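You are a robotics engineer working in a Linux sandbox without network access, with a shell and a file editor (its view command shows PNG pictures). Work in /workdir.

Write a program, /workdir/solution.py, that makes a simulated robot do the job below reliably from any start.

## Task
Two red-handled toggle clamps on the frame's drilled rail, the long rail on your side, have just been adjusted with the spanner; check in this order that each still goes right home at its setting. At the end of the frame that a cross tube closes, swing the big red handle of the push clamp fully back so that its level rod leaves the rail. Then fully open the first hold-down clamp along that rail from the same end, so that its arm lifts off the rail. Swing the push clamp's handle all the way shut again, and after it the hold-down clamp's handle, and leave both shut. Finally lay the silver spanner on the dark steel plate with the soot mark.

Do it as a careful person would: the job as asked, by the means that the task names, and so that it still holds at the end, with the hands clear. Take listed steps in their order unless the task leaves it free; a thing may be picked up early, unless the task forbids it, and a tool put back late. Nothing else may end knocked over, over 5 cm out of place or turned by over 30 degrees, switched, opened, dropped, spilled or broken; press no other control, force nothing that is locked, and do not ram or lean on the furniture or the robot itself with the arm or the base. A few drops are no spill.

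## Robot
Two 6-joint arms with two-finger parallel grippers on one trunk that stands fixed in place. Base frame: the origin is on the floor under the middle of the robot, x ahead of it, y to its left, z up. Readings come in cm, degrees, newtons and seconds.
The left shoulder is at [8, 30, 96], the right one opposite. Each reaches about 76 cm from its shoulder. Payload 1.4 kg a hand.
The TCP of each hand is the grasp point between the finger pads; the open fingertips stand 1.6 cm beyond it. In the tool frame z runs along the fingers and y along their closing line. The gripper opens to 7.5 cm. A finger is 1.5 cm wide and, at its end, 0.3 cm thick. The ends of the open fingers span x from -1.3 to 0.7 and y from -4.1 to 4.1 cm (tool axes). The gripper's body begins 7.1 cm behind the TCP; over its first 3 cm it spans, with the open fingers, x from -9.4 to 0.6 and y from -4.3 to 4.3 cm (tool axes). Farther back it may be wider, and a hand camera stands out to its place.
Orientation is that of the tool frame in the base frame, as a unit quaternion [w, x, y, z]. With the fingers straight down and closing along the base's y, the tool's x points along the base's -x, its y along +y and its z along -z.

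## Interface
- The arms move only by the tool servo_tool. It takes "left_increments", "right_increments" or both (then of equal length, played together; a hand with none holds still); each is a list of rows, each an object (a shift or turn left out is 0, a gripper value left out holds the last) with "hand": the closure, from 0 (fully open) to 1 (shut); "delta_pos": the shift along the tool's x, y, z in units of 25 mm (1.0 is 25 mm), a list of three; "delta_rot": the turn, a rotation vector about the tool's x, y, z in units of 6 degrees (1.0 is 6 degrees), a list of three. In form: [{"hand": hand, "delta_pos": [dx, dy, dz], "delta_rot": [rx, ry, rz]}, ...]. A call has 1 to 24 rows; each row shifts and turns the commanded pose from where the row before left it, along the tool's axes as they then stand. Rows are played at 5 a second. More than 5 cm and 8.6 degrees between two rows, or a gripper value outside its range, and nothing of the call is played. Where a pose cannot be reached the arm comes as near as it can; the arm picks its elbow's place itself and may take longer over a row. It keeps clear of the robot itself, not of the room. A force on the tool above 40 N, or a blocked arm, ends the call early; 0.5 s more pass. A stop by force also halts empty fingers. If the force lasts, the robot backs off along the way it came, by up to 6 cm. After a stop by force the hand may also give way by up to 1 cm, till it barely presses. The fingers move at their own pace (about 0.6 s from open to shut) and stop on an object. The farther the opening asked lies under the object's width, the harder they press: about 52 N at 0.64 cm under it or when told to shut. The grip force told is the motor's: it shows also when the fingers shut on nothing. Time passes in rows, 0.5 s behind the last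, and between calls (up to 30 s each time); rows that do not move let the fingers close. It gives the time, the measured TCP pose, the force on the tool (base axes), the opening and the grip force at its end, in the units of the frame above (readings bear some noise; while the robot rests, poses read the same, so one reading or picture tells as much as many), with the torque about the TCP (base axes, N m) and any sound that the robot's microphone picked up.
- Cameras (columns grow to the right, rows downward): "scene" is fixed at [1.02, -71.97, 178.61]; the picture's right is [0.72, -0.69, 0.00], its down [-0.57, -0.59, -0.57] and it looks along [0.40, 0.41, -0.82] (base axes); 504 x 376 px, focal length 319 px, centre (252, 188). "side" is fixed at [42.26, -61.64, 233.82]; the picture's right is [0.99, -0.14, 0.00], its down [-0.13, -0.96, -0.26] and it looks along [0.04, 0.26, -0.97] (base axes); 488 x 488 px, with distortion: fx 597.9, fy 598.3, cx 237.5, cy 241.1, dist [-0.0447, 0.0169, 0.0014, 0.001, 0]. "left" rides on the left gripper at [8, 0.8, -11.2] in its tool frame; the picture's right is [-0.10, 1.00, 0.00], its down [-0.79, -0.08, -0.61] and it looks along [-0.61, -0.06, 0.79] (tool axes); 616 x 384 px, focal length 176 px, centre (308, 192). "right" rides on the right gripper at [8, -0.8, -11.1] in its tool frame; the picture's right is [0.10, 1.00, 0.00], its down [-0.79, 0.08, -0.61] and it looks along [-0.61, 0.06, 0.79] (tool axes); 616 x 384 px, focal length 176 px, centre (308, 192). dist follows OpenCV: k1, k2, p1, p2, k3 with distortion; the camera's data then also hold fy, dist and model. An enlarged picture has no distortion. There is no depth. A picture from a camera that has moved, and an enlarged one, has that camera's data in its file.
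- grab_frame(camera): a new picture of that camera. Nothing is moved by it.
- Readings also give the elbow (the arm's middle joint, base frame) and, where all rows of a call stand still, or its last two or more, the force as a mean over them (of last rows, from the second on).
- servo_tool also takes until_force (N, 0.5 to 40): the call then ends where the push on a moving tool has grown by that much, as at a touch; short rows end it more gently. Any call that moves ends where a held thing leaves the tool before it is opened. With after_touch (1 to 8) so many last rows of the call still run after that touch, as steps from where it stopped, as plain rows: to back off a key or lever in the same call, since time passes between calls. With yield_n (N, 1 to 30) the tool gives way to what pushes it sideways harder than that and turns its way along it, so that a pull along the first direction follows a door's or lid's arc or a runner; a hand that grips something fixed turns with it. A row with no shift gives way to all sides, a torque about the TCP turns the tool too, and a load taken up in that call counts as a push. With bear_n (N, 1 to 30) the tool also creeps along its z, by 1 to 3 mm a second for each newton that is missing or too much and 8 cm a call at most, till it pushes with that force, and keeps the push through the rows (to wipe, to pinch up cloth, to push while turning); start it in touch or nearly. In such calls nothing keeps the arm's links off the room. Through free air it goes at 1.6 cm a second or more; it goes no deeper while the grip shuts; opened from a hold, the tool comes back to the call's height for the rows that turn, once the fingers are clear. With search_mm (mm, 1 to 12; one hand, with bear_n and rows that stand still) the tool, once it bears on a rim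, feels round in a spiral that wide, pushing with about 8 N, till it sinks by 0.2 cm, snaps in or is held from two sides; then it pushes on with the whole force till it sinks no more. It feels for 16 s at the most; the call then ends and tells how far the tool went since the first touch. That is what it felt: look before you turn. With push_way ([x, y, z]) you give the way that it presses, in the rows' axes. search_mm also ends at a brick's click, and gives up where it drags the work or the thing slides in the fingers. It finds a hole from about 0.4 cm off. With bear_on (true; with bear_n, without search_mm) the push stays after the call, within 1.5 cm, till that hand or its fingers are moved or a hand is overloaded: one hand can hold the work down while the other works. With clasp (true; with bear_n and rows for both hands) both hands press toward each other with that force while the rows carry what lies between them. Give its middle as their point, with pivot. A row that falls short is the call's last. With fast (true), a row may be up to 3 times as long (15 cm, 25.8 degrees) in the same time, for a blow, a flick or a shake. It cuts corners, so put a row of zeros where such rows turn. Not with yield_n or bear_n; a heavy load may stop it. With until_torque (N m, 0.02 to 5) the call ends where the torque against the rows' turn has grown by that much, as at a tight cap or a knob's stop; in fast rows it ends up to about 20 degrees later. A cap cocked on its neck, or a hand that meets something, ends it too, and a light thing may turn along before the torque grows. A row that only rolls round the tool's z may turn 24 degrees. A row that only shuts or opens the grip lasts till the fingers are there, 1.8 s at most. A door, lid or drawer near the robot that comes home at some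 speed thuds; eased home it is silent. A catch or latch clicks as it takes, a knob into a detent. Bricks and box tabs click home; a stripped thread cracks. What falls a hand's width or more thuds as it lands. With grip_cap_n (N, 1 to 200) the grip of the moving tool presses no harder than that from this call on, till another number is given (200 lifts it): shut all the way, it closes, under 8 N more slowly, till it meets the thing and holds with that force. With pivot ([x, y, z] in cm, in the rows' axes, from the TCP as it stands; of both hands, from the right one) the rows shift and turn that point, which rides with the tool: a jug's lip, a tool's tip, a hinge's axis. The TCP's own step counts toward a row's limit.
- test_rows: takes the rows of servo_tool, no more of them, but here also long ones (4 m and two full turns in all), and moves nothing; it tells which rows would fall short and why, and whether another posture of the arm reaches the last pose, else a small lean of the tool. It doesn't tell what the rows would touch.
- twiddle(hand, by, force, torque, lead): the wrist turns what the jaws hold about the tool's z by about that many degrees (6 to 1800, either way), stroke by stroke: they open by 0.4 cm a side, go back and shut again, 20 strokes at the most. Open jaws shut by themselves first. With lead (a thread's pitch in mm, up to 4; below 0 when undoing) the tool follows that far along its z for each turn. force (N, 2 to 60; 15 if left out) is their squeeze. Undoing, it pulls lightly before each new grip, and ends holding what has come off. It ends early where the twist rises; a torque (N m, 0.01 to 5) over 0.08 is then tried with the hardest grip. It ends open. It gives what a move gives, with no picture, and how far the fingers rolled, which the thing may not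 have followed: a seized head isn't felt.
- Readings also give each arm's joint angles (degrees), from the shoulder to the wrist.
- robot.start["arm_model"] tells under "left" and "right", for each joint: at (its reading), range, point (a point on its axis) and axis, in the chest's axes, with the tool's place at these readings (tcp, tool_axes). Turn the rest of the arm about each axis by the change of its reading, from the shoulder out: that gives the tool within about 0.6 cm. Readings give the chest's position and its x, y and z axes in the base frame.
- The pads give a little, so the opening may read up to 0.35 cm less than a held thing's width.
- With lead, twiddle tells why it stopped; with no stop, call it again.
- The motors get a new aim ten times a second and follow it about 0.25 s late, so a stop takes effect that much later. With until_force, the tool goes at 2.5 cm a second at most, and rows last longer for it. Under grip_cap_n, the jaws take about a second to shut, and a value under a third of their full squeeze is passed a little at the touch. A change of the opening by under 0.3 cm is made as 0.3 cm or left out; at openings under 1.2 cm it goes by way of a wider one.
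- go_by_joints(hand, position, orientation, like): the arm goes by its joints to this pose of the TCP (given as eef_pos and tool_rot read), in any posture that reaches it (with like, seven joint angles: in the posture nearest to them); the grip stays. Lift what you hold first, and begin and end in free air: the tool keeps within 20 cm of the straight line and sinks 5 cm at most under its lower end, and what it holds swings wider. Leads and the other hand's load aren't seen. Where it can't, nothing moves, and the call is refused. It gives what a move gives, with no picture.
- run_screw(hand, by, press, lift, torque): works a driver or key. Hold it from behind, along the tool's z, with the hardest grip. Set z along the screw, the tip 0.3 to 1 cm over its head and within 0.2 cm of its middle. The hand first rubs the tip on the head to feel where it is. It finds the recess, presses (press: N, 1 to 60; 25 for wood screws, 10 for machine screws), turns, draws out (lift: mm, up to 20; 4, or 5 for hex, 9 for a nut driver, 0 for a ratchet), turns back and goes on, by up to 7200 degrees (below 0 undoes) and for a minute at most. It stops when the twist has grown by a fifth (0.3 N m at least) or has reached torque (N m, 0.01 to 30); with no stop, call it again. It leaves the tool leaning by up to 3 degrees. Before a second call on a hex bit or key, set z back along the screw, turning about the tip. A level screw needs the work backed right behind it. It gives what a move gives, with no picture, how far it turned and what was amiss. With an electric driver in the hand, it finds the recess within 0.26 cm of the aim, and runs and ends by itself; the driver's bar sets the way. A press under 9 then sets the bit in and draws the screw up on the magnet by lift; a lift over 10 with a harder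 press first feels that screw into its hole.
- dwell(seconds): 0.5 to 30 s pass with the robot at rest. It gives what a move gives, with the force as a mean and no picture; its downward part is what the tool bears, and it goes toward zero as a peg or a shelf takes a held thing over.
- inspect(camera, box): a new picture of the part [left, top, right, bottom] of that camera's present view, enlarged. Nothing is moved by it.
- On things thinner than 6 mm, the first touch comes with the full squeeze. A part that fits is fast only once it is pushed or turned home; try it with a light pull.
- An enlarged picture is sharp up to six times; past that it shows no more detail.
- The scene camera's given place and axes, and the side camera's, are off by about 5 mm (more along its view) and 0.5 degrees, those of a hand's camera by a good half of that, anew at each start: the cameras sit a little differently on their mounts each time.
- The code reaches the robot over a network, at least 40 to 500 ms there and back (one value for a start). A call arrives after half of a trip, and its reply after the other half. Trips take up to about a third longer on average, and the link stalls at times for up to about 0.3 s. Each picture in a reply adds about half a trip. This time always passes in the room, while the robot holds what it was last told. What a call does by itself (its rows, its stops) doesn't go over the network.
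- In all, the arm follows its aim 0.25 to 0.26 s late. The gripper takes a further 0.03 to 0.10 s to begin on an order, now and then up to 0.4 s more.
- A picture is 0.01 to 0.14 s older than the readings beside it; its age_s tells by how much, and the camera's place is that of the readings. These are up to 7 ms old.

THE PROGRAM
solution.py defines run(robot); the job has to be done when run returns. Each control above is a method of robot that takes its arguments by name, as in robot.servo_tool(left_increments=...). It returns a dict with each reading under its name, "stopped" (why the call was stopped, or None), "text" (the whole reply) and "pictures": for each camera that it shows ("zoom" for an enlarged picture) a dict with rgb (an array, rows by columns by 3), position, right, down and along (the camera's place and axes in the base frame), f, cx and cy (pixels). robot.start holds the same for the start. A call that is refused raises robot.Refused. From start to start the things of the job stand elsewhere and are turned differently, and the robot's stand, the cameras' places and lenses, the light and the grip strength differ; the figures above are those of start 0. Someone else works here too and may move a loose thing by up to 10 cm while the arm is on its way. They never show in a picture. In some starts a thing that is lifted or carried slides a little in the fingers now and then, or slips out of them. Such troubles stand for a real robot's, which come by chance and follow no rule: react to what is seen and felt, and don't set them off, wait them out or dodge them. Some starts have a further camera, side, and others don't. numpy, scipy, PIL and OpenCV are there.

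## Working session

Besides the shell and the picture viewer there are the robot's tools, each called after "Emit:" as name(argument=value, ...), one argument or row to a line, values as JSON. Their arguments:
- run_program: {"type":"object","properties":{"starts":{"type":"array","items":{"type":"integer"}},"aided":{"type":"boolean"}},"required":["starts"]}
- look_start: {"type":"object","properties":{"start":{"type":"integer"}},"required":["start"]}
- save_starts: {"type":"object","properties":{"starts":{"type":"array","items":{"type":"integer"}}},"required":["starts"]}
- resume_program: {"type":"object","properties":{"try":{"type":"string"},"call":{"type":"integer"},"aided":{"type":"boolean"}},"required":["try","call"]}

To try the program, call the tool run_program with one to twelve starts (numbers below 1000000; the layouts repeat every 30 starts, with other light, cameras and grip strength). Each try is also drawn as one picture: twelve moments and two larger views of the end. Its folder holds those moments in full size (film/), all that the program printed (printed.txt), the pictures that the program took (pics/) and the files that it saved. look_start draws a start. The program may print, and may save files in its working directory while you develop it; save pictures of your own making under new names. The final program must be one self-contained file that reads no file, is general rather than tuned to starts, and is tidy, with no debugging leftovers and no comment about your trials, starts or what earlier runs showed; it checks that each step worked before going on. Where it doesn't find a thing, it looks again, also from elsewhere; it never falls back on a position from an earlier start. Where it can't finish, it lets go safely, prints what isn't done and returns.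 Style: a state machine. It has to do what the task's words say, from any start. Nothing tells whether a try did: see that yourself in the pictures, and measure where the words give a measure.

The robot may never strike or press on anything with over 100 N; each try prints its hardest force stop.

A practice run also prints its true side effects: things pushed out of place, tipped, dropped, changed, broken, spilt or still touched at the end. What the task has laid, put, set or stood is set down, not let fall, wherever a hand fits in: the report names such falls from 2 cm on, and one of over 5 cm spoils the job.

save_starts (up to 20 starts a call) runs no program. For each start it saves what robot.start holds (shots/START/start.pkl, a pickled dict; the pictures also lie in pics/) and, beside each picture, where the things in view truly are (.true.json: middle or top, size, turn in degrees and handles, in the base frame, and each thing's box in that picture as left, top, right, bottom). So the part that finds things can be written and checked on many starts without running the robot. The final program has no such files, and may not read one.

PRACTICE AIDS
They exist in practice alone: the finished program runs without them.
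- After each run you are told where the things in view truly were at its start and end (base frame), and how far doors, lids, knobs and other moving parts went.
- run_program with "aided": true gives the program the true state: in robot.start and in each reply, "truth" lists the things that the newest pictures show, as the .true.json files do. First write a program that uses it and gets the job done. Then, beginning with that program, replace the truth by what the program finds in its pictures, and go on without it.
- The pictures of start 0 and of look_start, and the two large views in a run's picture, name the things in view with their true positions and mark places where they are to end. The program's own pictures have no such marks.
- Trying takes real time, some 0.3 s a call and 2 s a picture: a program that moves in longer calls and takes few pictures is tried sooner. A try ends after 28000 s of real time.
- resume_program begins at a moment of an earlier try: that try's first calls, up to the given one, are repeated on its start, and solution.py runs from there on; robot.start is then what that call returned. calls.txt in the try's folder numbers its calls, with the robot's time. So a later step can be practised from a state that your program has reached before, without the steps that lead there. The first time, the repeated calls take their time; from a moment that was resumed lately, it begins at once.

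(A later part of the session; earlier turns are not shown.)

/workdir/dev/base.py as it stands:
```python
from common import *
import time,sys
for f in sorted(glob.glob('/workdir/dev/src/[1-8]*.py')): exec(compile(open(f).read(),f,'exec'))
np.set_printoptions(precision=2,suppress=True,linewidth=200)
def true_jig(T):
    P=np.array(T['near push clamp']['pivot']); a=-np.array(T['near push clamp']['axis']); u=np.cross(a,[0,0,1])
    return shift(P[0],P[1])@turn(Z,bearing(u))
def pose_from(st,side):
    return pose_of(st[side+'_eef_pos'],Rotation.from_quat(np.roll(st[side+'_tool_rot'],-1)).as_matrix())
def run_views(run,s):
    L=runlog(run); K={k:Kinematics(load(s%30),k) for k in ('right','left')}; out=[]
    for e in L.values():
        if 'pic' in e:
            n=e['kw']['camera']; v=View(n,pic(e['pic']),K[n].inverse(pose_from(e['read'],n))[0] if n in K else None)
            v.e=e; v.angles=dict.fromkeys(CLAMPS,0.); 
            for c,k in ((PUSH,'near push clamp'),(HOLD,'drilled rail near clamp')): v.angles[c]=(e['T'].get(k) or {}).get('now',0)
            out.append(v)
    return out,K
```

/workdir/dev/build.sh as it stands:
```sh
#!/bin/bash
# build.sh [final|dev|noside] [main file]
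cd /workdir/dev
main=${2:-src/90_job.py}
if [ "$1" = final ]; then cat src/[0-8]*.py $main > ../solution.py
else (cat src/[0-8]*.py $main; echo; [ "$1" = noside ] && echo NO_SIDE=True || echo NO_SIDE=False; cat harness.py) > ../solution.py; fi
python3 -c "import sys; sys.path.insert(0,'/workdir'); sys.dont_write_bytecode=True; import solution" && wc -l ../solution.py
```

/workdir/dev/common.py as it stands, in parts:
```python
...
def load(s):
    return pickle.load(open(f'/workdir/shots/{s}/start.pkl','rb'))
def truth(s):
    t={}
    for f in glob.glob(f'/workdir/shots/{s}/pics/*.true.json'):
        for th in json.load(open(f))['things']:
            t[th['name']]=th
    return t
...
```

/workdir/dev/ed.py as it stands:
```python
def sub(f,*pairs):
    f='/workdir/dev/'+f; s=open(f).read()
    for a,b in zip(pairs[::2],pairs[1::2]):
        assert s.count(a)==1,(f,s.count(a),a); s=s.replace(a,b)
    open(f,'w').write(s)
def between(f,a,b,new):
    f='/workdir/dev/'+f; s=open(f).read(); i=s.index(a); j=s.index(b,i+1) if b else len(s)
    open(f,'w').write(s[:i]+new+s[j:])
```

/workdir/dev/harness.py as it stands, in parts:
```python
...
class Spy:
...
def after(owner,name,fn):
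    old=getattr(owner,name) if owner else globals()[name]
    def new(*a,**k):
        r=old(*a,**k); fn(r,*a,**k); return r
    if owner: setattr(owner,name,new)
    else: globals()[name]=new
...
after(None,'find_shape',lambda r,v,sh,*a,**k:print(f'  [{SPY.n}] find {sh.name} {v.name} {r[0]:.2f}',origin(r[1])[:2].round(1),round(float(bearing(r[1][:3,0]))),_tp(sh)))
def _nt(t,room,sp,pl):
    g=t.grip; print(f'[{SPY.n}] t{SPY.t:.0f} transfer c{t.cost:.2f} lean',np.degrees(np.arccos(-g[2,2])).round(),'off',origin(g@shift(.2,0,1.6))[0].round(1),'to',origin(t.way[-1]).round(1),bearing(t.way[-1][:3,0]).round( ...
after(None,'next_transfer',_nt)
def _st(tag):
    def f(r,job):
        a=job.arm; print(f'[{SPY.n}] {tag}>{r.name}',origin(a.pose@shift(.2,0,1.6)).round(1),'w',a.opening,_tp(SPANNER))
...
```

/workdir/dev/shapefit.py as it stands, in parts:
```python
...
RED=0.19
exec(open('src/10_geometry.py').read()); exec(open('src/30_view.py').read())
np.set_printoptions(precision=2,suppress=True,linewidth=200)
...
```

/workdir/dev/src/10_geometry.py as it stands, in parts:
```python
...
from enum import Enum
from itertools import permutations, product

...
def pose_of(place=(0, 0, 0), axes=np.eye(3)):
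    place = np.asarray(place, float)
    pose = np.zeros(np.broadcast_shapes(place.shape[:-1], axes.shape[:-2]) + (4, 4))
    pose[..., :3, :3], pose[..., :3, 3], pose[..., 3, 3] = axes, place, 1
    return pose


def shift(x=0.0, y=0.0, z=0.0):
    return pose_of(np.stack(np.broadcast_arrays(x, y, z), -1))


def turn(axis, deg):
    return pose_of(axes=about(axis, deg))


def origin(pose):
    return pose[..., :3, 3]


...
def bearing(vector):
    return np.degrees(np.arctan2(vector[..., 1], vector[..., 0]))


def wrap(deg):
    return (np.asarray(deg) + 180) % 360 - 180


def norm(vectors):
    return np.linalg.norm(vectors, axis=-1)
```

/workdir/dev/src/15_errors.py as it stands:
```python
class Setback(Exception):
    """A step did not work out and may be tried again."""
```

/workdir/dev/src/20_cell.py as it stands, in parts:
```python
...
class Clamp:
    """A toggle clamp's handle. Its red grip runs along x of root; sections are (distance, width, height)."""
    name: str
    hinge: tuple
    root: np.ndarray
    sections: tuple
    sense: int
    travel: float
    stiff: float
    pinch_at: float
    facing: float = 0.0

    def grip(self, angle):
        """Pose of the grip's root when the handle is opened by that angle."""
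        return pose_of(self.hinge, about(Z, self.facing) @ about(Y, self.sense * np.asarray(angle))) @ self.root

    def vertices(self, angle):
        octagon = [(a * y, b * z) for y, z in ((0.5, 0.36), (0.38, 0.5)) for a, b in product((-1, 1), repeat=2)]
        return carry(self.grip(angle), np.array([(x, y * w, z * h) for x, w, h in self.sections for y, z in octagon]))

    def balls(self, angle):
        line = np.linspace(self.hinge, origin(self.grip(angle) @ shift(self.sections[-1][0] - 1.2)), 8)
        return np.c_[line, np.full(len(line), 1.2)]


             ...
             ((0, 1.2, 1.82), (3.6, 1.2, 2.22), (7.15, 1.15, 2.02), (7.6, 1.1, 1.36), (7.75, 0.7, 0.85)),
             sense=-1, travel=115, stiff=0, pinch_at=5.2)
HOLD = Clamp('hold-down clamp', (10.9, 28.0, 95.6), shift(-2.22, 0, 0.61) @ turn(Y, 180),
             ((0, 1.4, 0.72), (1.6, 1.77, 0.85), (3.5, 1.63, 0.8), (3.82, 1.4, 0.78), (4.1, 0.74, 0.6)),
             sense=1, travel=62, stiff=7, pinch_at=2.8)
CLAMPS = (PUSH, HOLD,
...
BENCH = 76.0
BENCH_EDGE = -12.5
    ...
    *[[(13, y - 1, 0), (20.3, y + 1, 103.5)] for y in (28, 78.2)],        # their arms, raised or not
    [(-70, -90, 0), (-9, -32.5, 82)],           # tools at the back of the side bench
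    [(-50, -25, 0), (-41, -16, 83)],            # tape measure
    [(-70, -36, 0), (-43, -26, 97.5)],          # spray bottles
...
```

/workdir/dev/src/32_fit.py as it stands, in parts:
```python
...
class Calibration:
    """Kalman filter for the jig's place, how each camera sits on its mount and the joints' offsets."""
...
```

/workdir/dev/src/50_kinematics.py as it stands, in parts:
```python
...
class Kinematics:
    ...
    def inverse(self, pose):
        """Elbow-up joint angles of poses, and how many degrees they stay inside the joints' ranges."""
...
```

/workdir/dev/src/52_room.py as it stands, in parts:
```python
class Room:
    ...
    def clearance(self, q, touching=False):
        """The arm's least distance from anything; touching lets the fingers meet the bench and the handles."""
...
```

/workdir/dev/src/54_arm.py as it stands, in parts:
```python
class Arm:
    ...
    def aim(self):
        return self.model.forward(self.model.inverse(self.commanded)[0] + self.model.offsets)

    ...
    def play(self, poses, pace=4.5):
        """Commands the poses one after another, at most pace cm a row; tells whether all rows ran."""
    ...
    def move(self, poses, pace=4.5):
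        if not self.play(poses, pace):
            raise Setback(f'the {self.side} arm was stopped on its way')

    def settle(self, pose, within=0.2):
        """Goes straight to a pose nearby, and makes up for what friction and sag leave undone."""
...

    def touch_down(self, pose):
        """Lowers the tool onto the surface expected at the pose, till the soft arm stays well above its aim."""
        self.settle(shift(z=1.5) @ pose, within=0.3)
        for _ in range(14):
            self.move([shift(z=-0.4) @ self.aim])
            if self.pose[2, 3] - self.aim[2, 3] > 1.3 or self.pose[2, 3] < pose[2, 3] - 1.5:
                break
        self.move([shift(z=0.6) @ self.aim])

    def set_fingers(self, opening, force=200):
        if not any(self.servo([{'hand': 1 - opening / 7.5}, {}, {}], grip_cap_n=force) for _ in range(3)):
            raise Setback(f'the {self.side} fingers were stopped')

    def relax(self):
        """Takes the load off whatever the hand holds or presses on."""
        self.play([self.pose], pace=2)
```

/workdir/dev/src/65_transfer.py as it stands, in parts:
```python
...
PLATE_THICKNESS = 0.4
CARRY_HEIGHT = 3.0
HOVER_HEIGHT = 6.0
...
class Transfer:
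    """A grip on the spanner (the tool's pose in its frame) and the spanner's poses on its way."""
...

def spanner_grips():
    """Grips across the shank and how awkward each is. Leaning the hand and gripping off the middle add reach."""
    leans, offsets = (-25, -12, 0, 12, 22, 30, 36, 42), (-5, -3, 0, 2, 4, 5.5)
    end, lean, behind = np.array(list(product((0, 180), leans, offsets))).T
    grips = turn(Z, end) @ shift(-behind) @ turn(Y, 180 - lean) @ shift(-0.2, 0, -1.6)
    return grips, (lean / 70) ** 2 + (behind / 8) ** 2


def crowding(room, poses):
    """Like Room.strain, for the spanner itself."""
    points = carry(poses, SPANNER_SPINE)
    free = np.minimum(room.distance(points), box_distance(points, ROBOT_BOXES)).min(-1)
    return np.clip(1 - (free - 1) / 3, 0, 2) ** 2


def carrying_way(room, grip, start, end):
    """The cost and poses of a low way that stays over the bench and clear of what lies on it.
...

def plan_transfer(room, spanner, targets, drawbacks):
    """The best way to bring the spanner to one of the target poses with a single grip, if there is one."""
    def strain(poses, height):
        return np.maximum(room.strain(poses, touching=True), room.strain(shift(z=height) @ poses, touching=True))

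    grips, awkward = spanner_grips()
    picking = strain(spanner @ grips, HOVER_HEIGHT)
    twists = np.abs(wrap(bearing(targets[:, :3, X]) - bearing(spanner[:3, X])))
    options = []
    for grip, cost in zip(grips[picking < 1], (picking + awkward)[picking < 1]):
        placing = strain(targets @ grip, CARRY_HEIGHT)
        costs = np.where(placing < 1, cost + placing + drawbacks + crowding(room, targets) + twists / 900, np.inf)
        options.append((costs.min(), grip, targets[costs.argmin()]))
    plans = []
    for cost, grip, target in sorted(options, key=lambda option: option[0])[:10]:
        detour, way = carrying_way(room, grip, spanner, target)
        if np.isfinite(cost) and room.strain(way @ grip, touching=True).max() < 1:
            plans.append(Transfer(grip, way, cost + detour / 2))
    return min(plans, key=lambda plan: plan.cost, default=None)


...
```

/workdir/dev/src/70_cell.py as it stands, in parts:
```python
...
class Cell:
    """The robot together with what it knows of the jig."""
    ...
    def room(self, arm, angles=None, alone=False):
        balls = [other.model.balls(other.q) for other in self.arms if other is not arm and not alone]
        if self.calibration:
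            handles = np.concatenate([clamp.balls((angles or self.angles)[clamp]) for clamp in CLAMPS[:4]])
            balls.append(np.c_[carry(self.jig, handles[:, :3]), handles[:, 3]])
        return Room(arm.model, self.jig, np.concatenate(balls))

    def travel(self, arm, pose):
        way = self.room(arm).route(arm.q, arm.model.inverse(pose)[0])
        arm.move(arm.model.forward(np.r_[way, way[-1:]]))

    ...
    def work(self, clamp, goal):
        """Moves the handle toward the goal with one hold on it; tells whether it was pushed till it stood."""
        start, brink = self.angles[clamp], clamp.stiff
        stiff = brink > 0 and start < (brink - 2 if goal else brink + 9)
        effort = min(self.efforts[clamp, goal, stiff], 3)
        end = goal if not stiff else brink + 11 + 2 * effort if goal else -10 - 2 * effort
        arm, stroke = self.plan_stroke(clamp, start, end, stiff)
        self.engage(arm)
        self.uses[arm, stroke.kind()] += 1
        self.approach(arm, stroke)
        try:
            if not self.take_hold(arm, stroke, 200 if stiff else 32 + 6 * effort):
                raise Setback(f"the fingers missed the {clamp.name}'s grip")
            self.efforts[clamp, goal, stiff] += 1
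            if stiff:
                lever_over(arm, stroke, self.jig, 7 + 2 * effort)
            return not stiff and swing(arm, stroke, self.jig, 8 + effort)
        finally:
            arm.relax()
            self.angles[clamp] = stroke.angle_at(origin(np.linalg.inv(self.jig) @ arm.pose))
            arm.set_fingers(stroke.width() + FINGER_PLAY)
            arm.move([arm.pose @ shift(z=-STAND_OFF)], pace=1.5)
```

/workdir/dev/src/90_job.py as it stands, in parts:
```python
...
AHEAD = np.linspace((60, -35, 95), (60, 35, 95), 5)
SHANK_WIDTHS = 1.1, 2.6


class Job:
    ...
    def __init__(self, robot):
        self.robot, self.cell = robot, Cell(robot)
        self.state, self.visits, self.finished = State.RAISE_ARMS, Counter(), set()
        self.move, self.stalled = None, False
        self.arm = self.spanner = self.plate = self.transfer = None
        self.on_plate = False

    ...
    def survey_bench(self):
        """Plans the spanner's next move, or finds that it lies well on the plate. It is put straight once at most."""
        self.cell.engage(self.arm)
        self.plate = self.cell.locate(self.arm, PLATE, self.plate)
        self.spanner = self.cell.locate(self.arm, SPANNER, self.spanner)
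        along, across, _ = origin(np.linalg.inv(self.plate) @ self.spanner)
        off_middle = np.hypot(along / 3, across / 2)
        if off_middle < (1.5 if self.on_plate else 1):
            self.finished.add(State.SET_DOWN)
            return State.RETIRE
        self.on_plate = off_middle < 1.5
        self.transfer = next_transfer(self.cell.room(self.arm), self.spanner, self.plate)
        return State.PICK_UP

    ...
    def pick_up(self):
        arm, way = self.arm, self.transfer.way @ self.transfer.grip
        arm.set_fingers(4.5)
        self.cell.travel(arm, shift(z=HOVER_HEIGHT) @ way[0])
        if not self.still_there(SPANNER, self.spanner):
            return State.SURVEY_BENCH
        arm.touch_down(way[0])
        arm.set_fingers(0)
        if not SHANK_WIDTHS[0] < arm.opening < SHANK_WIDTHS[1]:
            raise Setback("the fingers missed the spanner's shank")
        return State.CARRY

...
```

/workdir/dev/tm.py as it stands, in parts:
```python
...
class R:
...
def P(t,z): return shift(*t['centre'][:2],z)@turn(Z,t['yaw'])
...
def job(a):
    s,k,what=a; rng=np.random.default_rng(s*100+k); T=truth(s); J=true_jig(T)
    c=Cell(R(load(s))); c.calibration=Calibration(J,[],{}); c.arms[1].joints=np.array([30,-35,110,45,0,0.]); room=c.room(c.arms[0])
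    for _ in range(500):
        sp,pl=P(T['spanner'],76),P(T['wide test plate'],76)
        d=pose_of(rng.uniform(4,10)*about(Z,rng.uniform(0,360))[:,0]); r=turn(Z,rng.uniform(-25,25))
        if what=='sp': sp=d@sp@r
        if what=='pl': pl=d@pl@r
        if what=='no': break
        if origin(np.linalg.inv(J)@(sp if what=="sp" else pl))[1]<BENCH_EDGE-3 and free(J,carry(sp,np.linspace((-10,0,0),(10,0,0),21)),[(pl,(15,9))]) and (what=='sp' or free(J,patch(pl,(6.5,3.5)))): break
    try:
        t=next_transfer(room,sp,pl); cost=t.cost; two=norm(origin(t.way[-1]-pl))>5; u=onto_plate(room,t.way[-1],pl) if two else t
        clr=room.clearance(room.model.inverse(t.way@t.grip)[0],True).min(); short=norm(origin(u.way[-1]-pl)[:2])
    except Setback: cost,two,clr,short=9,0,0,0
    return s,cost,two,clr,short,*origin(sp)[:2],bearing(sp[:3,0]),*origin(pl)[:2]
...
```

View /workdir/v/g.png

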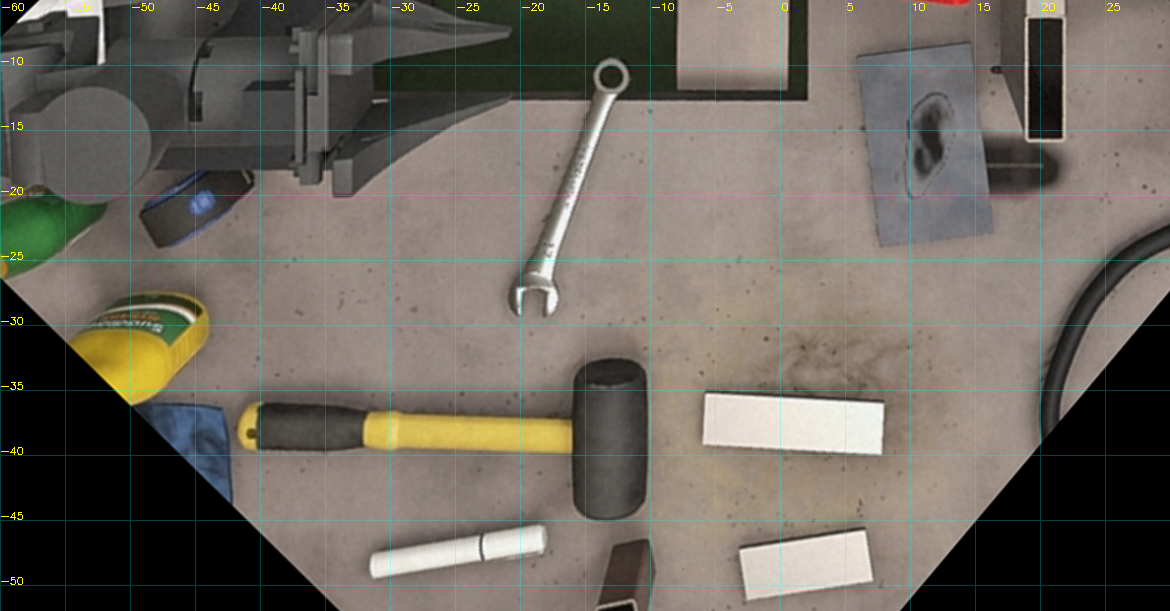

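```bash
cd /workdir/dev; python3 - <<'E'
from ed import *
sub('src/20_cell.py','''    [(-70, -90, 0), (-9, -32.5, 82)],           # tools at the back of the side bench
''','''    [(-70, -90, 0), (-10, -36.3, 80.5)],        # tools at the back of the side bench
    [(-16.3, -52, 0), (-10, -33.2, 82.5)],      # mallet's head
''','''    pinch_at: float
''','''    pinch_at: float
    force: float
''','stiff=0, pinch_at=5.2)','stiff=0, pinch_at=5.2, force=11)','stiff=7, pinch_at=2.8)','stiff=7, pinch_at=2.8, force=8)',
'''    """A toggle clamp's handle. Its red grip runs along x of root; sections are (distance, width, height)."""
''','''    """A toggle clamp's handle. Its red grip runs along x of root; sections are (distance, width, height).

    It is hard to move below the angle stiff; elsewhere force (N) at pinch_at on the grip is enough.
    """
''')
sub('src/70_cell.py','8 + effort)','clamp.force + effort)')
between('src/54_arm.py','    def touch_down','    def set_fingers','''    def touch_down(self, pose):
        """Lowers the tool onto the surface expected at the pose, till the soft arm stays well above its aim."""
        self.settle(shift(z=1.5) @ pose, within=0.3)
        while self.pose[2, 3] > pose[2, 3] - 1.5 and self.play([shift(z=-0.4) @ self.aim]):
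            if self.pose[2, 3] - self.aim[2, 3] > 1.3:
                self.move([shift(z=0.6) @ self.aim])
                return

''')
sub('src/54_arm.py','''        while self.pose[2, 3] > pose[2, 3] - 1.5 and self.play([shift(z=-0.4) @ self.aim]):
            if self.pose''','''        for _ in range(14):
            if self.pose[2, 3] < pose[2, 3] - 1.5 or not self.play([shift(z=-0.4) @ self.aim]):
                return
            if self.pose''')
between('src/65_transfer.py','def spanner_grips','def crowding','''def spanner_grips():
    """Grips across the shank, how the spanner turns into each as the fingers shut, and how awkward each is.

    Leaning the hand, gripping off the middle and coming at the shank askew all add reach.
    """
    leans, offsets = (-25, -12, 0, 12, 22, 30, 36, 42), (-5, -3, 0, 2, 4, 5.5)
    end, lean, behind, skew = np.array(list(product((0, 180), leans, offsets, (-22, 0, 22)))).T
    places = turn(Z, end) @ shift(-behind)
    return (places @ turn(Y, 180 - lean) @ shift(-0.2, 0, -1.6), places @ turn(Z, skew) @ np.linalg.inv(places),
            (lean / 70) ** 2 + (behind / 8) ** 2 + (skew / 35) ** 2)


''')
between('src/65_transfer.py','def plan_transfer',None,'''class TransferPlanner:
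    """Plans how the spanner gets to the plate. It shuns tool poses like those with which a pick-up failed."""

    def __init__(self, room, plate, failed):
        self.room, self.plate, self.failed = room, plate, failed

    def strain(self, poses, height):
        return self.room.strain(np.array([poses, shift(z=height) @ poses]), touching=True).max(0)

    def onto(self, spanner, targets, drawbacks):
        """The best way to bring the spanner to one of the target poses with a single grip, if there is one."""
        grips, turns, costs = spanner_grips()
        starts = spanner @ turns
        picking = self.strain(starts @ grips, HOVER_HEIGHT)
        costs = costs + picking + np.maximum(crowding(self.room, starts) - crowding(self.room, spanner), 0)
        for pose in self.failed:
            costs += 0.7 * (norm(origin((starts @ grips - pose) @ shift(-4, 0, -10))) < 3)
        drawbacks, options = drawbacks + crowding(self.room, targets), []
        for start, grip, cost in compress(zip(starts, grips, costs), picking < 1):
            placing = self.strain(targets @ grip, CARRY_HEIGHT)
            twists = np.abs(wrap(bearing(targets[:, :3, X]) - bearing(start[:3, X])))
            totals = np.where(placing < 1, cost + placing + drawbacks + twists / 900, np.inf)
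            options.append((totals.min(), grip, start, targets[totals.argmin()]))
        best = None
        for cost, grip, start, target in sorted(options, key=lambda option: option[0])[:25]:
            if cost >= (best.cost - 0.1 if best else np.inf):
                break
            detour, way = carrying_way(self.room, grip, start, target)
            if self.room.strain(way @ grip, touching=True).max() < 1 and (not best or cost + detour / 2 < best.cost):
                best = Transfer(grip, way, cost + detour / 2)
        return best

    def onto_plate(self, spanner):
        """A transfer to the plate's middle, lengthwise if it can be; a far plate may be met a little short."""
        short, yaw = np.array(list(product((0, 1, 2), range(0, 360, 10)))).T
        back = (self.room.model.base - origin(self.plate)) * [1, 1, 0]
        targets = pose_of(short[:, None] * back / norm(back)) @ self.plate @ shift(z=PLATE_THICKNESS) @ turn(Z, yaw)
        return self.onto(spanner, targets, (short / 2.2) ** 2 + 0.2 * np.sin(np.radians(yaw)) ** 2)

    def onto_open_bench(self, spanner):
        """A transfer to where the hand has room for another grip, with the spanner pointing away from the arm."""
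        along, inward, yaw = np.array(list(product(range(-36, 9, 3), (7, 10, 13), range(0, 360, 20)))).T
        targets = self.room.jig @ shift(along, BENCH_EDGE - inward, BENCH) @ turn(Z, yaw)
        reach = origin(targets) - self.room.model.base
        drawbacks = (((norm(reach[:, :2]) - 48) / 12) ** 2 + 2 * (norm(origin(targets - self.plate)) < 19)
                     + 2 * np.sin(np.radians(bearing(targets[:, :3, X]) - bearing(reach))) ** 2)
        best = np.argsort(drawbacks)[:200]
        return self.onto(spanner, targets[best], drawbacks[best])

    def next_transfer(self, spanner):
        """Straight to the plate, unless that is so strained that changing grip on the way is easier."""
        direct = self.onto_plate(spanner)
        if direct and direct.cost < 1:
            return direct
        first = self.onto_open_bench(spanner)
        second = first and self.onto_plate(first.way[-1])
        if second and (not direct or max(first.cost, second.cost) + 0.5 < direct.cost):
            return first
        if not direct:
            raise Setback('the hand cannot bring the spanner to the plate')
        return direct


''')
sub('src/10_geometry.py','from itertools import permutations','from itertools import compress, permutations')
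sub('src/90_job.py','''next_transfer(self.cell.room(self.arm), self.spanner, self.plate)''','''TransferPlanner(self.cell.room(self.arm), self.plate, self.failed).next_transfer(self.spanner)''',
'self.on_plate = False','self.on_plate, self.failed = False, []',
'''        arm.set_fingers(4.5)
        self.cell.travel(arm, shift(z=HOVER_HEIGHT) @ way[0])
''','''        self.failed.append(way[0])
        arm.set_fingers(SPANNER_OPENING)
        self.cell.travel(arm, shift(z=HOVER_HEIGHT) @ way[0])
''','''shank")
        return''','''shank")
        self.failed.pop()
        return''','''        arm.relax()
        arm.set_fingers(4.5)''','''        arm.relax()
        arm.set_fingers(SPANNER_OPENING)''','arm.set_fingers(4.5)','arm.set_fingers(SPANNER_OPENING)','SHANK_WIDTHS = 1.1, 2.6\n','SHANK_WIDTHS = 1.1, 2.6\nSPANNER_OPENING = 4.5\n')
sub('harness.py','def _nt(t,room,sp,pl):','def _nt(t,pl,sp):',"after(None,'next_transfer',_nt)","after(TransferPlanner,'next_transfer',_nt)","'to',origin","'skew',wrap(bearing(t.way[0][:3,0])-bearing(sp[:3,0])).round(),'to',origin")
sub('sm.py',"off (\\S+)',l): o.append(f' T[{m[1]} l{m[2]} o{m[3]}]')","off (\\S+) skew (\\S+)',l): o.append(f' T[{m[1]} l{m[2]} o{m[3]} s{float(m[4]):.0f}]')")
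sub('tm.py','t=next_transfer(room,sp,pl)','TP=TransferPlanner(room,pl,[]); t=TP.next_transfer(sp)','onto_plate(room,t.way[-1],pl)','TP.onto_plate(t.way[-1])')
E
export OMP_NUM_THREADS=1 OPENBLAS_NUM_THREADS=1; time timeout 570 python3 tm.py no:1 sp:5
```

```text
no 30 fail 0 two 2.0 clr<1.2 0 short [29  1]
[]
sp 150 fail 2 two 17.0 clr<1.2 11 short [135  15]
[[   0.     9.     0.     0.     0.    19.   -56.    90.4   67.5  -46.3]
 [   2.     2.8    0.     0.3    0.    41.   -58.7 -162.1   56.8  -47.6]
 [   4.     1.4    0.     0.5    0.    17.   -56.1  -90.1   45.   -52. ]
 [   4.     2.1    0.     0.     0.    15.4  -51.  -123.8   45.   -52. ]
 [   5.     1.2    1.     1.1    1.    66.   -25.7 -113.6   75.    -8.8]
 [  11.     1.     0.     1.     0.    19.2  -48.6 -135.4   56.4  -59.8]
 [  21.     1.4    0.     0.9    0.    59.4  -36.6  -25.7   73.3  -19.9]
 [  21.     1.3    0.     0.6    0.    58.7  -33.9    3.1   73.3  -19.9]
 [  21.     1.2    0.     0.9    0.    59.5  -33.8    3.4   73.3  -19.9]
 [  25.     3.7    0.     0.5    0.    11.1  -40.3  134.6   39.2  -46.1]
 [  26.     9.     0.     0.     0.    52.7  -40.1  132.5   75.   -13.3]
 [  27.     2.5    0.     0.5    0.    21.   -51.    83.1   62.7  -51.4]
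 [  28.     1.7    0.     0.6    0.    43.2  -57.9 -169.3   67.4  -51.4]]
real	1m55.491s
user	3m25.593s
sys	0m10.197s
```

```bash
cd /workdir/dev; python3 - <<'E'
from tm import *
for s,x,y,a in((26,52.7,-40.1,132.5),(0,19,-56,90.4),(21,59.4,-36.6,-25.7),(18,21.5,-52.7,111)):
    T=truth(s); J=true_jig(T); c=Cell(R(load(s))); c.calibration=Calibration(J,[],{}); c.arms[1].joints=np.array([30,-35,110,45,0,0.]); room=c.room(c.arms[0])
    sp=shift(x,y,76)@turn(Z,a); TP=TransferPlanner(room,P(T['wide test plate'],76),[]); l=np.linalg.inv(J)@sp
    G,Tn,C=spanner_grips(); pk=TP.strain(sp@Tn@G,6)
    t0=time.time(); d=TP.onto_plate(sp); f=TP.onto_open_bench(sp); g=f and TP.onto_plate(f.way[-1])
    print(s,origin(l),bearing(l[:3,0]),np.sort(pk)[:5],[t and (round(t.cost,2),origin(t.way[0]@t.grip).round(1),room.clearance(room.model.inverse(t.way@t.grip)[0],True).min().round(1)) for t in(d,f,g)],time.time()-t0)
E
./build.sh noside
```

```text
26 [-39.32 -23.05  76.  ] 87.5 [1.7  1.82 1.95 2.02 2.06] [None, None, None] 0.05460858345031738
0 [-39.2 -23.4  76. ] 90.40000000000002 [1.48 1.49 1.84 1.84 1.93] [None, None, None] 0.05653238296508789
21 [-32.1  -25.31  76.  ] -70.7 [0. 0. 0. 0. 0.] [(np.float64(1.36), array([ 56.8, -35.3,  77.3]), np.float64(0.9)), (np.float64(0.4), array([ 57.5, -35.7,  77.6]), np.float64(2.8)), (np.float64(0.99), array([ 53.9, -31.3,  77.3]), np.float64(1.2))] 1.851212739944458
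18 [-31.7 -25.1  76. ] 111.0 [0. 0. 0. 0. 0.] [(np.float64(1.14), array([ 21.5, -52.3,  77.6]), np.float64(2.4)), (np.float64(1.06), array([ 21.6, -52.9,  77.6]), np.float64(2.4)), (np.float64(0.23), array([ 37.8, -50. ,  77.6]), np.float64(5.0))] 3.421647548675537
1483 ../solution.py
```

Emit:
run_program(
  starts=[18,5,21,26,25,24],
  aided=true,
)

```text
start 18: the program ran to its end; ended at 411 s after 250 calls; force stops 0; side effects: none; picture: runs/022_start18/film.png
truly, at the start (base frame, cm): near push clamp middle [60.7, -27.6, 95.4], turned to -0.0 degrees (shut 0.0, open 115.0); drilled rail near clamp middle [61.3, 0.4, 96.2], turned to -0.0 degrees (shut 0.0, open 62.0); spanner middle [26.2, -47.9, 76.5], turned 125.0 degrees; wide test plate middle [58.8, -51.6, 76.2], turned 122.0 degrees; far push clamp middle [60.7, 24.8, 95.4], turned to -0.0 degrees (shut 0.0, open 115.0); near push clamp plunger middle [63.4, -27.6, 91.2], slid to 0.04 (shut 0.0, open 3.0); far push clamp plunger middle [63.4, 24.8, 91.2], slid to 0.04 (shut 0.0, open 3.0); drilled rail far clamp middle [61.3, 50.6, 96.2], turned to -0.0 degrees (shut 0.0, open 62.0); drilled steel rail middle [71.6, 45.5, 91.0], turned 0.0 degrees; rubber mallet middle [27.0, -66.0, 78.9], turned 0.0 degrees; tape measure middle [8.0, -48.0, 79.3], turned 30.0 degrees; drilled rail far clamp bar middle [70.4, 50.6, 96.7], turned to 0.0 degrees (shut 0.0, open 90.0); long flat bar middle [54.0, -66.0, 76.3], turned -3.0 degrees; degreaser spray trigger middle [8.1, -58.5, 94.0], turned to -0.0 degrees (shut 0.0, open 20.0); drilled rail near clamp bar middle [70.1, 0.4, 96.2], turned to 0.0 degrees (shut 0.0, open 90.0); anti-spatter spray trigger middle [-0.1, -48.0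, 94.0], turned to -0.0 degrees (shut 0.0, open 20.0)
truly, at the end (base frame, cm): near push clamp middle [60.7, -27.6, 95.4], turned to -0.0 degrees (shut 0.0, open 115.0); drilled rail near clamp middle [61.3, 0.4, 96.2], turned to -0.0 degrees (shut 0.0, open 62.0); spanner middle [58.6, -51.4, 76.8], turned 133.0 degrees; wide test plate middle [58.8, -51.6, 76.2], turned 122.0 degrees; drilled rail far clamp middle [61.3, 50.6, 96.2], turned to -0.0 degrees (shut 0.0, open 62.0); near push clamp plunger middle [63.4, -27.6, 91.2], slid to 0.04 (shut 0.0, open 3.0); far push clamp middle [60.7, 24.8, 95.4], turned to -0.0 degrees (shut 0.0, open 115.0); anti-spatter spray trigger middle [-0.1, -48.0, 94.0], turned to -0.0 degrees (shut 0.0, open 20.0); degreaser spray trigger middle [8.1, -58.5, 94.0], turned to -0.0 degrees (shut 0.0, open 20.0); drilled rail far clamp bar middle [70.4, 50.6, 96.7], turned to 0.0 degrees (shut 0.0, open 90.0)
truly, parts that move: near push clamp turns from 0 (shut) to 115 (open) degrees: -0 at the start, -0 to 115 on the way, -0 at the end; drilled rail near clamp turns from 0 (shut) to 62 (open) degrees: -0 at the start, -0 to 62 on the way, -0 at the end; far push clamp turns from 0 (shut) to 115 (open) degrees: -0 at the start, -0 to -0 on the way, -0 at the end; near push clamp plunger slides from 0 (shut) to 30 (open) mm: 0.4 at the start, 0.4 to 30 on the way, 0.4 at the end; far push clamp plunger slides from 0 (shut) to 30 (open) mm: 0.4 at the start, 0.4 to 0.4 on the way, 0.4 at the end; drilled rail far clamp turns from 0 (shut) to 62 (open) degrees: -0 at the start, -0 to -0 on the way, -0 at the end; drilled rail far clamp bar turns from 0 (shut) to 90 (open) degrees: 0 at the start, 0 to 0 on the way, 0 at the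 end; degreaser spray trigger turns from 0 (shut) to 20 (open) degrees: -0 at the start, -0 to -0 on the way, -0 at the end

start 5: the program ran to its end; ended at 498 s after 307 calls; force stops 0; side effects: none; picture: runs/022_start5/film.png
truly, at the start (base frame, cm): near push clamp middle [62.4, 9.3, 95.4], turned to -0.0 degrees (shut 0.0, open 115.0); drilled rail near clamp middle [43.0, 29.5, 96.2], turned to -0.0 degrees (shut 0.0, open 62.0); spanner middle [58.3, -22.3, 76.5], turned -119.0 degrees; wide test plate middle [75.0, -8.8, 76.2], turned 138.0 degrees; tape measure middle [39.6, -42.4, 79.3], turned 75.0 degrees; drilled rail near clamp bar middle [49.3, 35.7, 96.2], turned to 0.0 degrees (shut 0.0, open 90.0); anti-spatter spray trigger middle [33.8, -48.1, 94.0], turned to -0.0 degrees (shut 0.0, open 20.0); degreaser spray trigger middle [47.1, -49.8, 94.0], turned to -0.0 degrees (shut 0.0, open 20.0); anti-spatter spray middle [32.5, -50.9, 87.2], turned -115.0 degrees; degreaser spray middle [44.9, -52.0, 87.2], turned -135.0 degrees; near push clamp plunger middle [64.3, 11.2, 91.2], slid to 0.04 (shut 0.0, open 3.0); far push clamp middle [25.4, 46.3, 95.4], turned to -0.0 degrees (shut 0.0, open 115.0); far push clamp plunger middle [27.3, 48.2, 91.2], slid to 0.04 (shut 0.0, open 3.0); end tube clamp middle [70.1, 33.1, 96.2], turned to -0.0 degrees (shut 0.0, open 62.0); rubber mallet middle [65.8, -41.7, 78.9], turned 45.0 degrees; shop rag middle [53.0, -63.9, 76.3], its own corners [[53.5, -74.7, 76.3], [63.3, -63.6, 76.3], [52.5, -53.6, 76.6], [42.7, -64.6, 76.3]], 100% lying open
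truly, at the end (base frame, cm): near push clamp middle [62.4, 9.3, 95.4], turned to -0.0 degrees (shut 0.0, open 115.0); drilled rail near clamp middle [43.0, 29.5, 96.2], turned to -0.0 degrees (shut 0.0, open 62.0); spanner middle [74.1, -9.3, 76.7], turned -170.0 degrees; wide test plate middle [75.0, -8.8, 76.2], turned 138.0 degrees; far push clamp middle [25.4, 46.3, 95.4], turned to -0.0 degrees (shut 0.0, open 115.0); anti-spatter spray trigger middle [33.8, -48.1, 94.0], turned to -0.0 degrees (shut 0.0, open 20.0); far push clamp plunger middle [27.3, 48.2, 91.2], slid to 0.04 (shut 0.0, open 3.0); drilled steel rail middle [18.4, 68.7, 91.0], turned 45.0 degrees; degreaser spray trigger middle [47.1, -49.8, 94.0], turned to -0.0 degrees (shut 0.0, open 20.0); anti-spatter spray middle [32.5, -50.9, 87.2], turned -115.0 degrees; degreaser spray middle [44.9, -52.0, 87.2], turned -135.0 degrees; tape measure middle [39.6, -42.4, 79.3], turned 75.0 degrees; drilled rail near clamp bar middle [49.3, 35.7, 96.2], turned to 0.0 degrees (shut 0.0, open 90.0); part-welded steel frame middle [28.0, 78.2, 91.0], turned 45.0 degrees
truly, parts that move: near push clamp turns from 0 (shut) to 115 (open) degrees: -0 at the start, -0 to 115 on the way, -0 at the end; drilled rail near clamp turns from 0 (shut) to 62 (open) degrees: -0 at the start, -0 to 62 on the way, -0 at the end; drilled rail near clamp bar turns from 0 (shut) to 90 (open) degrees: 0 at the start, 0 to 90 on the way, 0 at the end; anti-spatter spray trigger turns from 0 (shut) to 20 (open) degrees: -0 at the start, -0 to -0 on the way, -0 at the end; degreaser spray trigger turns from 0 (shut) to 20 (open) degrees: -0 at the start, -0 to -0 on the way, -0 at the end; near push clamp plunger slides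 from 0 (shut) to 30 (open) mm: 0.4 at the start, 0.4 to 30 on the way, 0.4 at the end; far push clamp turns from 0 (shut) to 115 (open) degrees: -0 at the start, -0 to -0 on the way, -0 at the end; far push clamp plunger slides from 0 (shut) to 30 (open) mm: 0.4 at the start, 0.4 to 0.4 on the way, 0.4 at the end

start 21: the program ran to its end; ended at 539 s after 353 calls; force stops 0; side effects: none; picture: runs/022_start21/film.png
truly, at the start (base frame, cm): near push clamp middle [69.5, 9.3, 95.4], turned to -0.0 degrees (shut 0.0, open 115.0); drilled rail near clamp middle [50.1, 29.5, 96.2], turned to -0.0 degrees (shut 0.0, open 62.0); spanner middle [53.9, -34.8, 76.3], turned -14.0 degrees; wide test plate middle [73.3, -19.9, 76.2], turned 127.0 degrees; tape measure middle [46.7, -42.4, 79.3], turned 75.0 degrees; far push clamp middle [32.4, 46.3, 95.4], turned to -0.0 degrees (shut 0.0, open 115.0); far push clamp plunger middle [34.4, 48.2, 91.2], slid to 0.04 (shut 0.0, open 3.0); anti-spatter spray trigger middle [40.9, -48.1, 94.0], turned to -0.0 degrees (shut 0.0, open 20.0); anti-spatter spray middle [39.6, -50.9, 87.2], turned -115.0 degrees; degreaser spray trigger middle [54.1, -49.8, 94.0], turned to -0.0 degrees (shut 0.0, open 20.0); degreaser spray middle [52.0, -52.0, 87.2], turned -135.0 degrees; drilled rail near clamp bar middle [56.4, 35.7, 96.2], turned to 0.0 degrees (shut 0.0, open 90.0); plain cross tube middle [48.6, 62.5, 91.0], turned 45.0 degrees; cross tube clamp bar middle [47.2, 64.2, 96.2], turned to 0.0 degrees (shut 0.0, open 90.0); drilled steel rail middle [25.5, 68.7, 91.0], turned 45.0 degrees; drilled rail far clamp middle [14.6, 65.0, 96.2], turned to -0.0 degrees (shut 0.0, open 62.0)
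truly, at the end (base frame, cm): near push clamp middle [69.5, 9.3, 95.4], turned to -0.0 degrees (shut 0.0, open 115.0); drilled rail near clamp middle [50.1, 29.5, 96.2], turned to -0.0 degrees (shut 0.0, open 62.0); spanner middle [72.3, -19.1, 76.7], turned -10.0 degrees; wide test plate middle [72.0, -20.3, 76.2], turned 120.0 degrees; far push clamp middle [32.4, 46.3, 95.4], turned to -0.0 degrees (shut 0.0, open 115.0); far push clamp plunger middle [34.4, 48.2, 91.2], slid to 0.04 (shut 0.0, open 3.0); anti-spatter spray trigger middle [40.9, -48.1, 94.0], turned to -0.0 degrees (shut 0.0, open 20.0); drilled rail far clamp middle [14.6, 65.0, 96.2], turned to -0.0 degrees (shut 0.0, open 62.0); cross tube clamp bar middle [47.2, 64.2, 96.2], turned to 0.0 degrees (shut 0.0, open 90.0); drilled rail near clamp bar middle [56.4, 35.7, 96.2], turned to 0.0 degrees (shut 0.0, open 90.0); cross tube clamp middle [41.0, 70.4, 96.2], turned to -0.0 degrees (shut 0.0, open 62.0); drilled rail far clamp bar middle [21.0, 71.4, 96.7], turned to 0.0 degrees (shut 0.0, open 90.0); drilled steel rail middle [25.5, 68.7, 91.0], turned 45.0 degrees; plain cross tube middle [48.6, 62.5, 91.0], turned 45.0 degrees; degreaser spray trigger middle [54.1, -49.8, 94.0], turned to -0.0 degrees (shut 0.0, open 20.0); anti-spatter spray middle [39.6, -50.9, 87.2], turned -115.0 degrees
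truly, parts that move: near push clamp turns from 0 (shut) to 115 (open) degrees: -0 at the start, -0 to 115 on the way, -0 at the end; drilled rail near clamp turns from 0 (shut) to 62 (open) degrees: -0 at the start, -0 to 62 on the way, -0 at the end; far push clamp turns from 0 (shut) to 115 (open) degrees: -0 at the start, -0 to -0 on the way, -0 at the end; far push clamp plunger slides from 0 (shut) to 30 (open) mm: 0.4 at the start, 0.4 to 0.4 on the way, 0.4 at the end; anti-spatter spray trigger turns from 0 (shut) to 20 (open) degrees: -0 at the start, -0 to -0 on the way, -0 at the end; degreaser spray trigger turns from 0 (shut) to 20 (open) degrees: -0 at the start, -0 to -0 on the way, -0 at the end; drilled rail near clamp bar turns from 0 (shut) to 90 (open) degrees: 0 at the start, 0 to 90 on the way, 0 at the end; cross tube clamp bar turns from 0 (shut) to 90 (open) degrees: 0 at the start, 0 to 0 on the way, 0 at the end

start 26: the program ran to its end; ended at 520 s after 297 calls; force stops 0; side effects: none; picture: runs/022_start26/film.png
truly, at the start (base frame, cm): near push clamp middle [69.5, 9.3, 95.4], turned to -0.0 degrees (shut 0.0, open 115.0); drilled rail near clamp middle [50.1, 29.5, 96.2], turned to -0.0 degrees (shut 0.0, open 62.0); spanner middle [53.7, -35.7, 76.4], turned 127.0 degrees; wide test plate middle [75.0, -13.3, 76.2], turned -135.0 degrees; tape measure middle [46.7, -42.4, 79.3], turned 75.0 degrees; far push clamp middle [32.4, 46.3, 95.4], turned to -0.0 degrees (shut 0.0, open 115.0); far push clamp plunger middle [34.4, 48.2, 91.2], slid to 0.04 (shut 0.0, open 3.0); anti-spatter spray trigger middle [40.9, -48.1, 94.0], turned to -0.0 degrees (shut 0.0, open 20.0); anti-spatter spray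 middle [39.6, -50.9, 87.2], turned -115.0 degrees; degreaser spray trigger middle [54.1, -49.8, 94.0], turned to -0.0 degrees (shut 0.0, open 20.0); degreaser spray middle [52.0, -52.0, 87.2], turned -135.0 degrees; drilled rail near clamp bar middle [56.4, 35.7, 96.2], turned to 0.0 degrees (shut 0.0, open 90.0); plain cross tube middle [48.6, 62.5, 91.0], turned 45.0 degrees; cross tube clamp bar middle [47.2, 64.2, 96.2], turned to 0.0 degrees (shut 0.0, open 90.0); drilled steel rail middle [25.5, 68.7, 91.0], turned 45.0 degrees; drilled rail far clamp middle [14.6, 65.0, 96.2], turned to -0.0 degrees (shut 0.0, open 62.0)
truly, at the end (base frame, cm): near push clamp middle [69.5, 9.3, 95.4], turned to -0.0 degrees (shut 0.0, open 115.0); drilled rail near clamp middle [50.1, 29.5, 96.2], turned to -0.0 degrees (shut 0.0, open 62.0); spanner middle [74.9, -13.8, 76.9], turned -164.0 degrees; wide test plate middle [75.0, -13.3, 76.2], turned -135.0 degrees; far push clamp middle [32.4, 46.3, 95.4], turned to -0.0 degrees (shut 0.0, open 115.0); far push clamp plunger middle [34.4, 48.2, 91.2], slid to 0.04 (shut 0.0, open 3.0); anti-spatter spray trigger middle [40.9, -48.1, 94.0], turned to -0.0 degrees (shut 0.0, open 20.0); cross tube clamp bar middle [47.2, 64.2, 96.2], turned to 0.0 degrees (shut 0.0, open 90.0); drilled rail far clamp middle [14.6, 65.0, 96.2], turned to -0.0 degrees (shut 0.0, open 62.0); drilled rail near clamp bar middle [56.4, 35.7, 96.2], turned to 0.0 degrees (shut 0.0, open 90.0); degreaser spray trigger middle [54.1, -49.8, 94.0], turned to -0.0 degrees (shut 0.0, open 20.0); cross tube clamp middle [41.0, 70.4, 96.2], turned to -0.0 degrees (shut 0.0, open 62.0); drilled rail far clamp bar middle [21.0, 71.4, 96.7], turned to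 0.0 degrees (shut 0.0, open 90.0); drilled steel rail middle [25.5, 68.7, 91.0], turned 45.0 degrees; plain cross tube middle [48.6, 62.5, 91.0], turned 45.0 degrees; anti-spatter spray middle [39.6, -50.9, 87.2], turned -115.0 degrees
truly, parts that move: near push clamp turns from 0 (shut) to 115 (open) degrees: -0 at the start, -0 to 115 on the way, -0 at the end; drilled rail near clamp turns from 0 (shut) to 62 (open) degrees: -0 at the start, -0 to 62 on the way, -0 at the end; far push clamp turns from 0 (shut) to 115 (open) degrees: -0 at the start, -0 to -0 on the way, -0 at the end; far push clamp plunger slides from 0 (shut) to 30 (open) mm: 0.4 at the start, 0.4 to 0.4 on the way, 0.4 at the end; anti-spatter spray trigger turns from 0 (shut) to 20 (open) degrees: -0 at the start, -0 to -0 on the way, -0 at the end; degreaser spray trigger turns from 0 (shut) to 20 (open) degrees: -0 at the start, -0 to -0 on the way, -0 at the end; drilled rail near clamp bar turns from 0 (shut) to 90 (open) degrees: 0 at the start, 0 to 90 on the way, 0 at the end; cross tube clamp bar turns from 0 (shut) to 90 (open) degrees: 0 at the start, 0 to 0 on the way, 0 at the end

start 25: the program ran to its end; ended at 377 s after 238 calls; force stops 0; side effects: none; picture: runs/022_start25/film.png
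truly, at the start (base frame, cm): near push clamp middle [55.7, -22.6, 95.4], turned to -0.0 degrees (shut 0.0, open 115.0); drilled rail near clamp middle [56.3, 5.4, 96.2], turned to -0.0 degrees (shut 0.0, open 62.0); spanner middle [19.0, -42.7, 76.5], turned 122.0 degrees; wide test plate middle [39.2, -46.1, 76.2], turned 36.0 degrees; tape measure middle [2.5, -45.5, 79.3], turned -6.0 degrees; degreaser spray trigger middle [3.1, -53.5, 94.0], turned to -0.0 degrees (shut 0.0, open 20.0); rubber mallet middle [22.0, -61.0, 78.9], turned 0.0 degrees; far push clamp middle [55.7, 29.8, 95.4], turned to -0.0 degrees (shut 0.0, open 115.0); anti-spatter spray trigger middle [-4.9, -45.7, 94.0], turned to -0.0 degrees (shut 0.0, open 20.0); degreaser spray middle [0.0, -53.5, 87.2], turned 180.0 degrees; far push clamp plunger middle [58.4, 29.8, 91.2], slid to 0.04 (shut 0.0, open 3.0); near push clamp plunger middle [58.4, -22.6, 91.2], slid to 0.04 (shut 0.0, open 3.0); anti-spatter spray middle [-8.0, -45.6, 87.2], turned 178.0 degrees; long flat bar middle [49.0, -61.0, 76.3], turned -3.0 degrees; paint marker middle [23.0, -71.0, 76.9], turned 10.0 degrees; drilled rail far clamp middle [56.3, 55.6, 96.2], turned to -0.0 degrees (shut 0.0, open 62.0)
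truly, at the end (base frame, cm): near push clamp middle [55.7, -22.6, 95.4], turned to -0.0 degrees (shut 0.0, open 115.0); drilled rail near clamp middle [56.3, 5.4, 96.2], turned to -0.0 degrees (shut 0.0, open 62.0); spanner middle [39.2, -45.9, 76.7], turned -154.0 degrees; wide test plate middle [39.2, -46.1, 76.2], turned 36.0 degrees; drilled rail far clamp middle [56.3, 55.6, 96.2], turned to -0.0 degrees (shut 0.0, open 62.0); far push clamp middle [55.7, 29.8, 95.4], turned to -0.0 degrees (shut 0.0, open 115.0); near push clamp plunger middle [58.4, -22.6, 91.2], slid to 0.04 (shut 0.0, open 3.0); far push clamp plunger middle [58.4, 29.8, 91.2], slid to 0.04 (shut 0.0, open 3.0); drilled rail far clamp bar middle [65.4, 55.6, 96.7], turned to 0.0 degrees (shut 0.0, open 90.0); drilled steel rail middle [66.6, 50.6, 91.0], turned 0.0 degrees; degreaser spray trigger middle [3.1, -53.5, 94.0], turned to -0.0 degrees (shut 0.0, open 20.0)
truly, parts that move: near push clamp turns from 0 (shut) to 115 (open) degrees: -0 at the start, -0 to 115 on the way, -0 at the end; drilled rail near clamp turns from 0 (shut) to 62 (open) degrees: -0 at the start, -0 to 62 on the way, -0 at the end; degreaser spray trigger turns from 0 (shut) to 20 (open) degrees: -0 at the start, -0 to -0 on the way, -0 at the end; far push clamp turns from 0 (shut) to 115 (open) degrees: -0 at the start, -0 to -0 on the way, -0 at the end; anti-spatter spray trigger turns from 0 (shut) to 20 (open) degrees: -0 at the start, -0 to -0 on the way, -0 at the end; far push clamp plunger slides from 0 (shut) to 30 (open) mm: 0.4 at the start, 0.4 to 0.4 on the way, 0.4 at the end; near push clamp plunger slides from 0 (shut) to 30 (open) mm: 0.4 at the start, 0.4 to 30 on the way, 0.4 at the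 end; drilled rail far clamp turns from 0 (shut) to 62 (open) degrees: -0 at the start, -0 to -0 on the way, -0 at the end

start 24: the program ran to its end; ended at 425 s after 275 calls; force stops 0; side effects: none; picture: runs/022_start24/film.png
truly, at the start (base frame, cm): near push clamp middle [60.7, -27.6, 95.4], turned to -0.0 degrees (shut 0.0, open 115.0); drilled rail near clamp middle [61.3, 0.4, 96.2], turned to -0.0 degrees (shut 0.0, open 62.0); spanner middle [34.6, -47.3, 76.4], turned 60.0 degrees; wide test plate middle [61.6, -46.1, 76.2], turned 137.0 degrees; far push clamp middle [60.7, 24.8, 95.4], turned to -0.0 degrees (shut 0.0, open 115.0); near push clamp plunger middle [63.4, -27.6, 91.2], slid to 0.04 (shut 0.0, open 3.0); far push clamp plunger middle [63.4, 24.8, 91.2], slid to 0.04 (shut 0.0, open 3.0); drilled rail far clamp middle [61.3, 50.6, 96.2], turned to -0.0 degrees (shut 0.0, open 62.0); drilled steel rail middle [71.6, 45.5, 91.0], turned 0.0 degrees; rubber mallet middle [27.0, -66.0, 78.9], turned 0.0 degrees; tape measure middle [8.0, -48.0, 79.3], turned 30.0 degrees; drilled rail far clamp bar middle [70.4, 50.6, 96.7], turned to 0.0 degrees (shut 0.0, open 90.0); long flat bar middle [54.0, -66.0, 76.3], turned -3.0 degrees; degreaser spray trigger middle [8.1, -58.5, 94.0], turned to -0.0 degrees (shut 0.0, open 20.0); drilled rail near clamp bar middle [70.1, 0.4, 96.2], turned to 0.0 degrees (shut 0.0, open 90.0); anti-spatter spray trigger middle [-0.1, -48.0, 94.0], turned to -0.0 degrees (shut 0.0, open 20.0)
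truly, at the end (base frame, cm): near push clamp middle [60.7, -27.6, 95.4], turned to -0.0 degrees (shut 0.0, open 115.0); drilled rail near clamp middle [61.3, 0.4, 96.2], turned to -0.0 degrees (shut 0.0, open 62.0); spanner middle [60.6, -46.2, 76.8], turned 136.0 degrees; wide test plate middle [61.6, -46.1, 76.2], turned 137.0 degrees; drilled rail far clamp middle [61.3, 50.6, 96.2], turned to -0.0 degrees (shut 0.0, open 62.0); near push clamp plunger middle [63.4, -27.6, 91.2], slid to 0.04 (shut 0.0, open 3.0); degreaser spray trigger middle [8.1, -58.5, 94.0], turned to -0.0 degrees (shut 0.0, open 20.0); anti-spatter spray trigger middle [-0.1, -48.0, 94.0], turned to -0.0 degrees (shut 0.0, open 20.0); far push clamp middle [60.7, 24.8, 95.4], turned to -0.0 degrees (shut 0.0, open 115.0); drilled rail far clamp bar middle [70.4, 50.6, 96.7], turned to 0.0 degrees (shut 0.0, open 90.0); tape measure middle [8.0, -48.0, 79.3], turned 30.0 degrees; far push clamp plunger middle [63.4, 24.8, 91.2], slid to 0.04 (shut 0.0, open 3.0)
truly, parts that move: near push clamp turns from 0 (shut) to 115 (open) degrees: -0 at the start, -0 to 115 on the way, -0 at the end; drilled rail near clamp turns from 0 (shut) to 62 (open) degrees: -0 at the start, -0 to 62 on the way, -0 at the end; far push clamp turns from 0 (shut) to 115 (open) degrees: -0 at the start, -0 to -0 on the way, -0 at the end; near push clamp plunger slides from 0 (shut) to 30 (open) mm: 0.4 at the start, 0.4 to 30 on the way, 0.4 at the end; far push clamp plunger slides from 0 (shut) to 30 (open) mm: 0.4 at the start, 0.4 to 0.4 on the way, 0.4 at the end; drilled rail far clamp turns from 0 (shut) to 62 (open) degrees: -0 at the start, -0 to -0 on the way, -0 at the end; drilled rail far clamp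 bar turns from 0 (shut) to 90 (open) degrees: 0 at the start, 0 to 0 on the way, 0 at the end; degreaser spray trigger turns from 0 (shut) to 20 (open) degrees: -0 at the start, -0 to -0 on the way, -0 at the end
```

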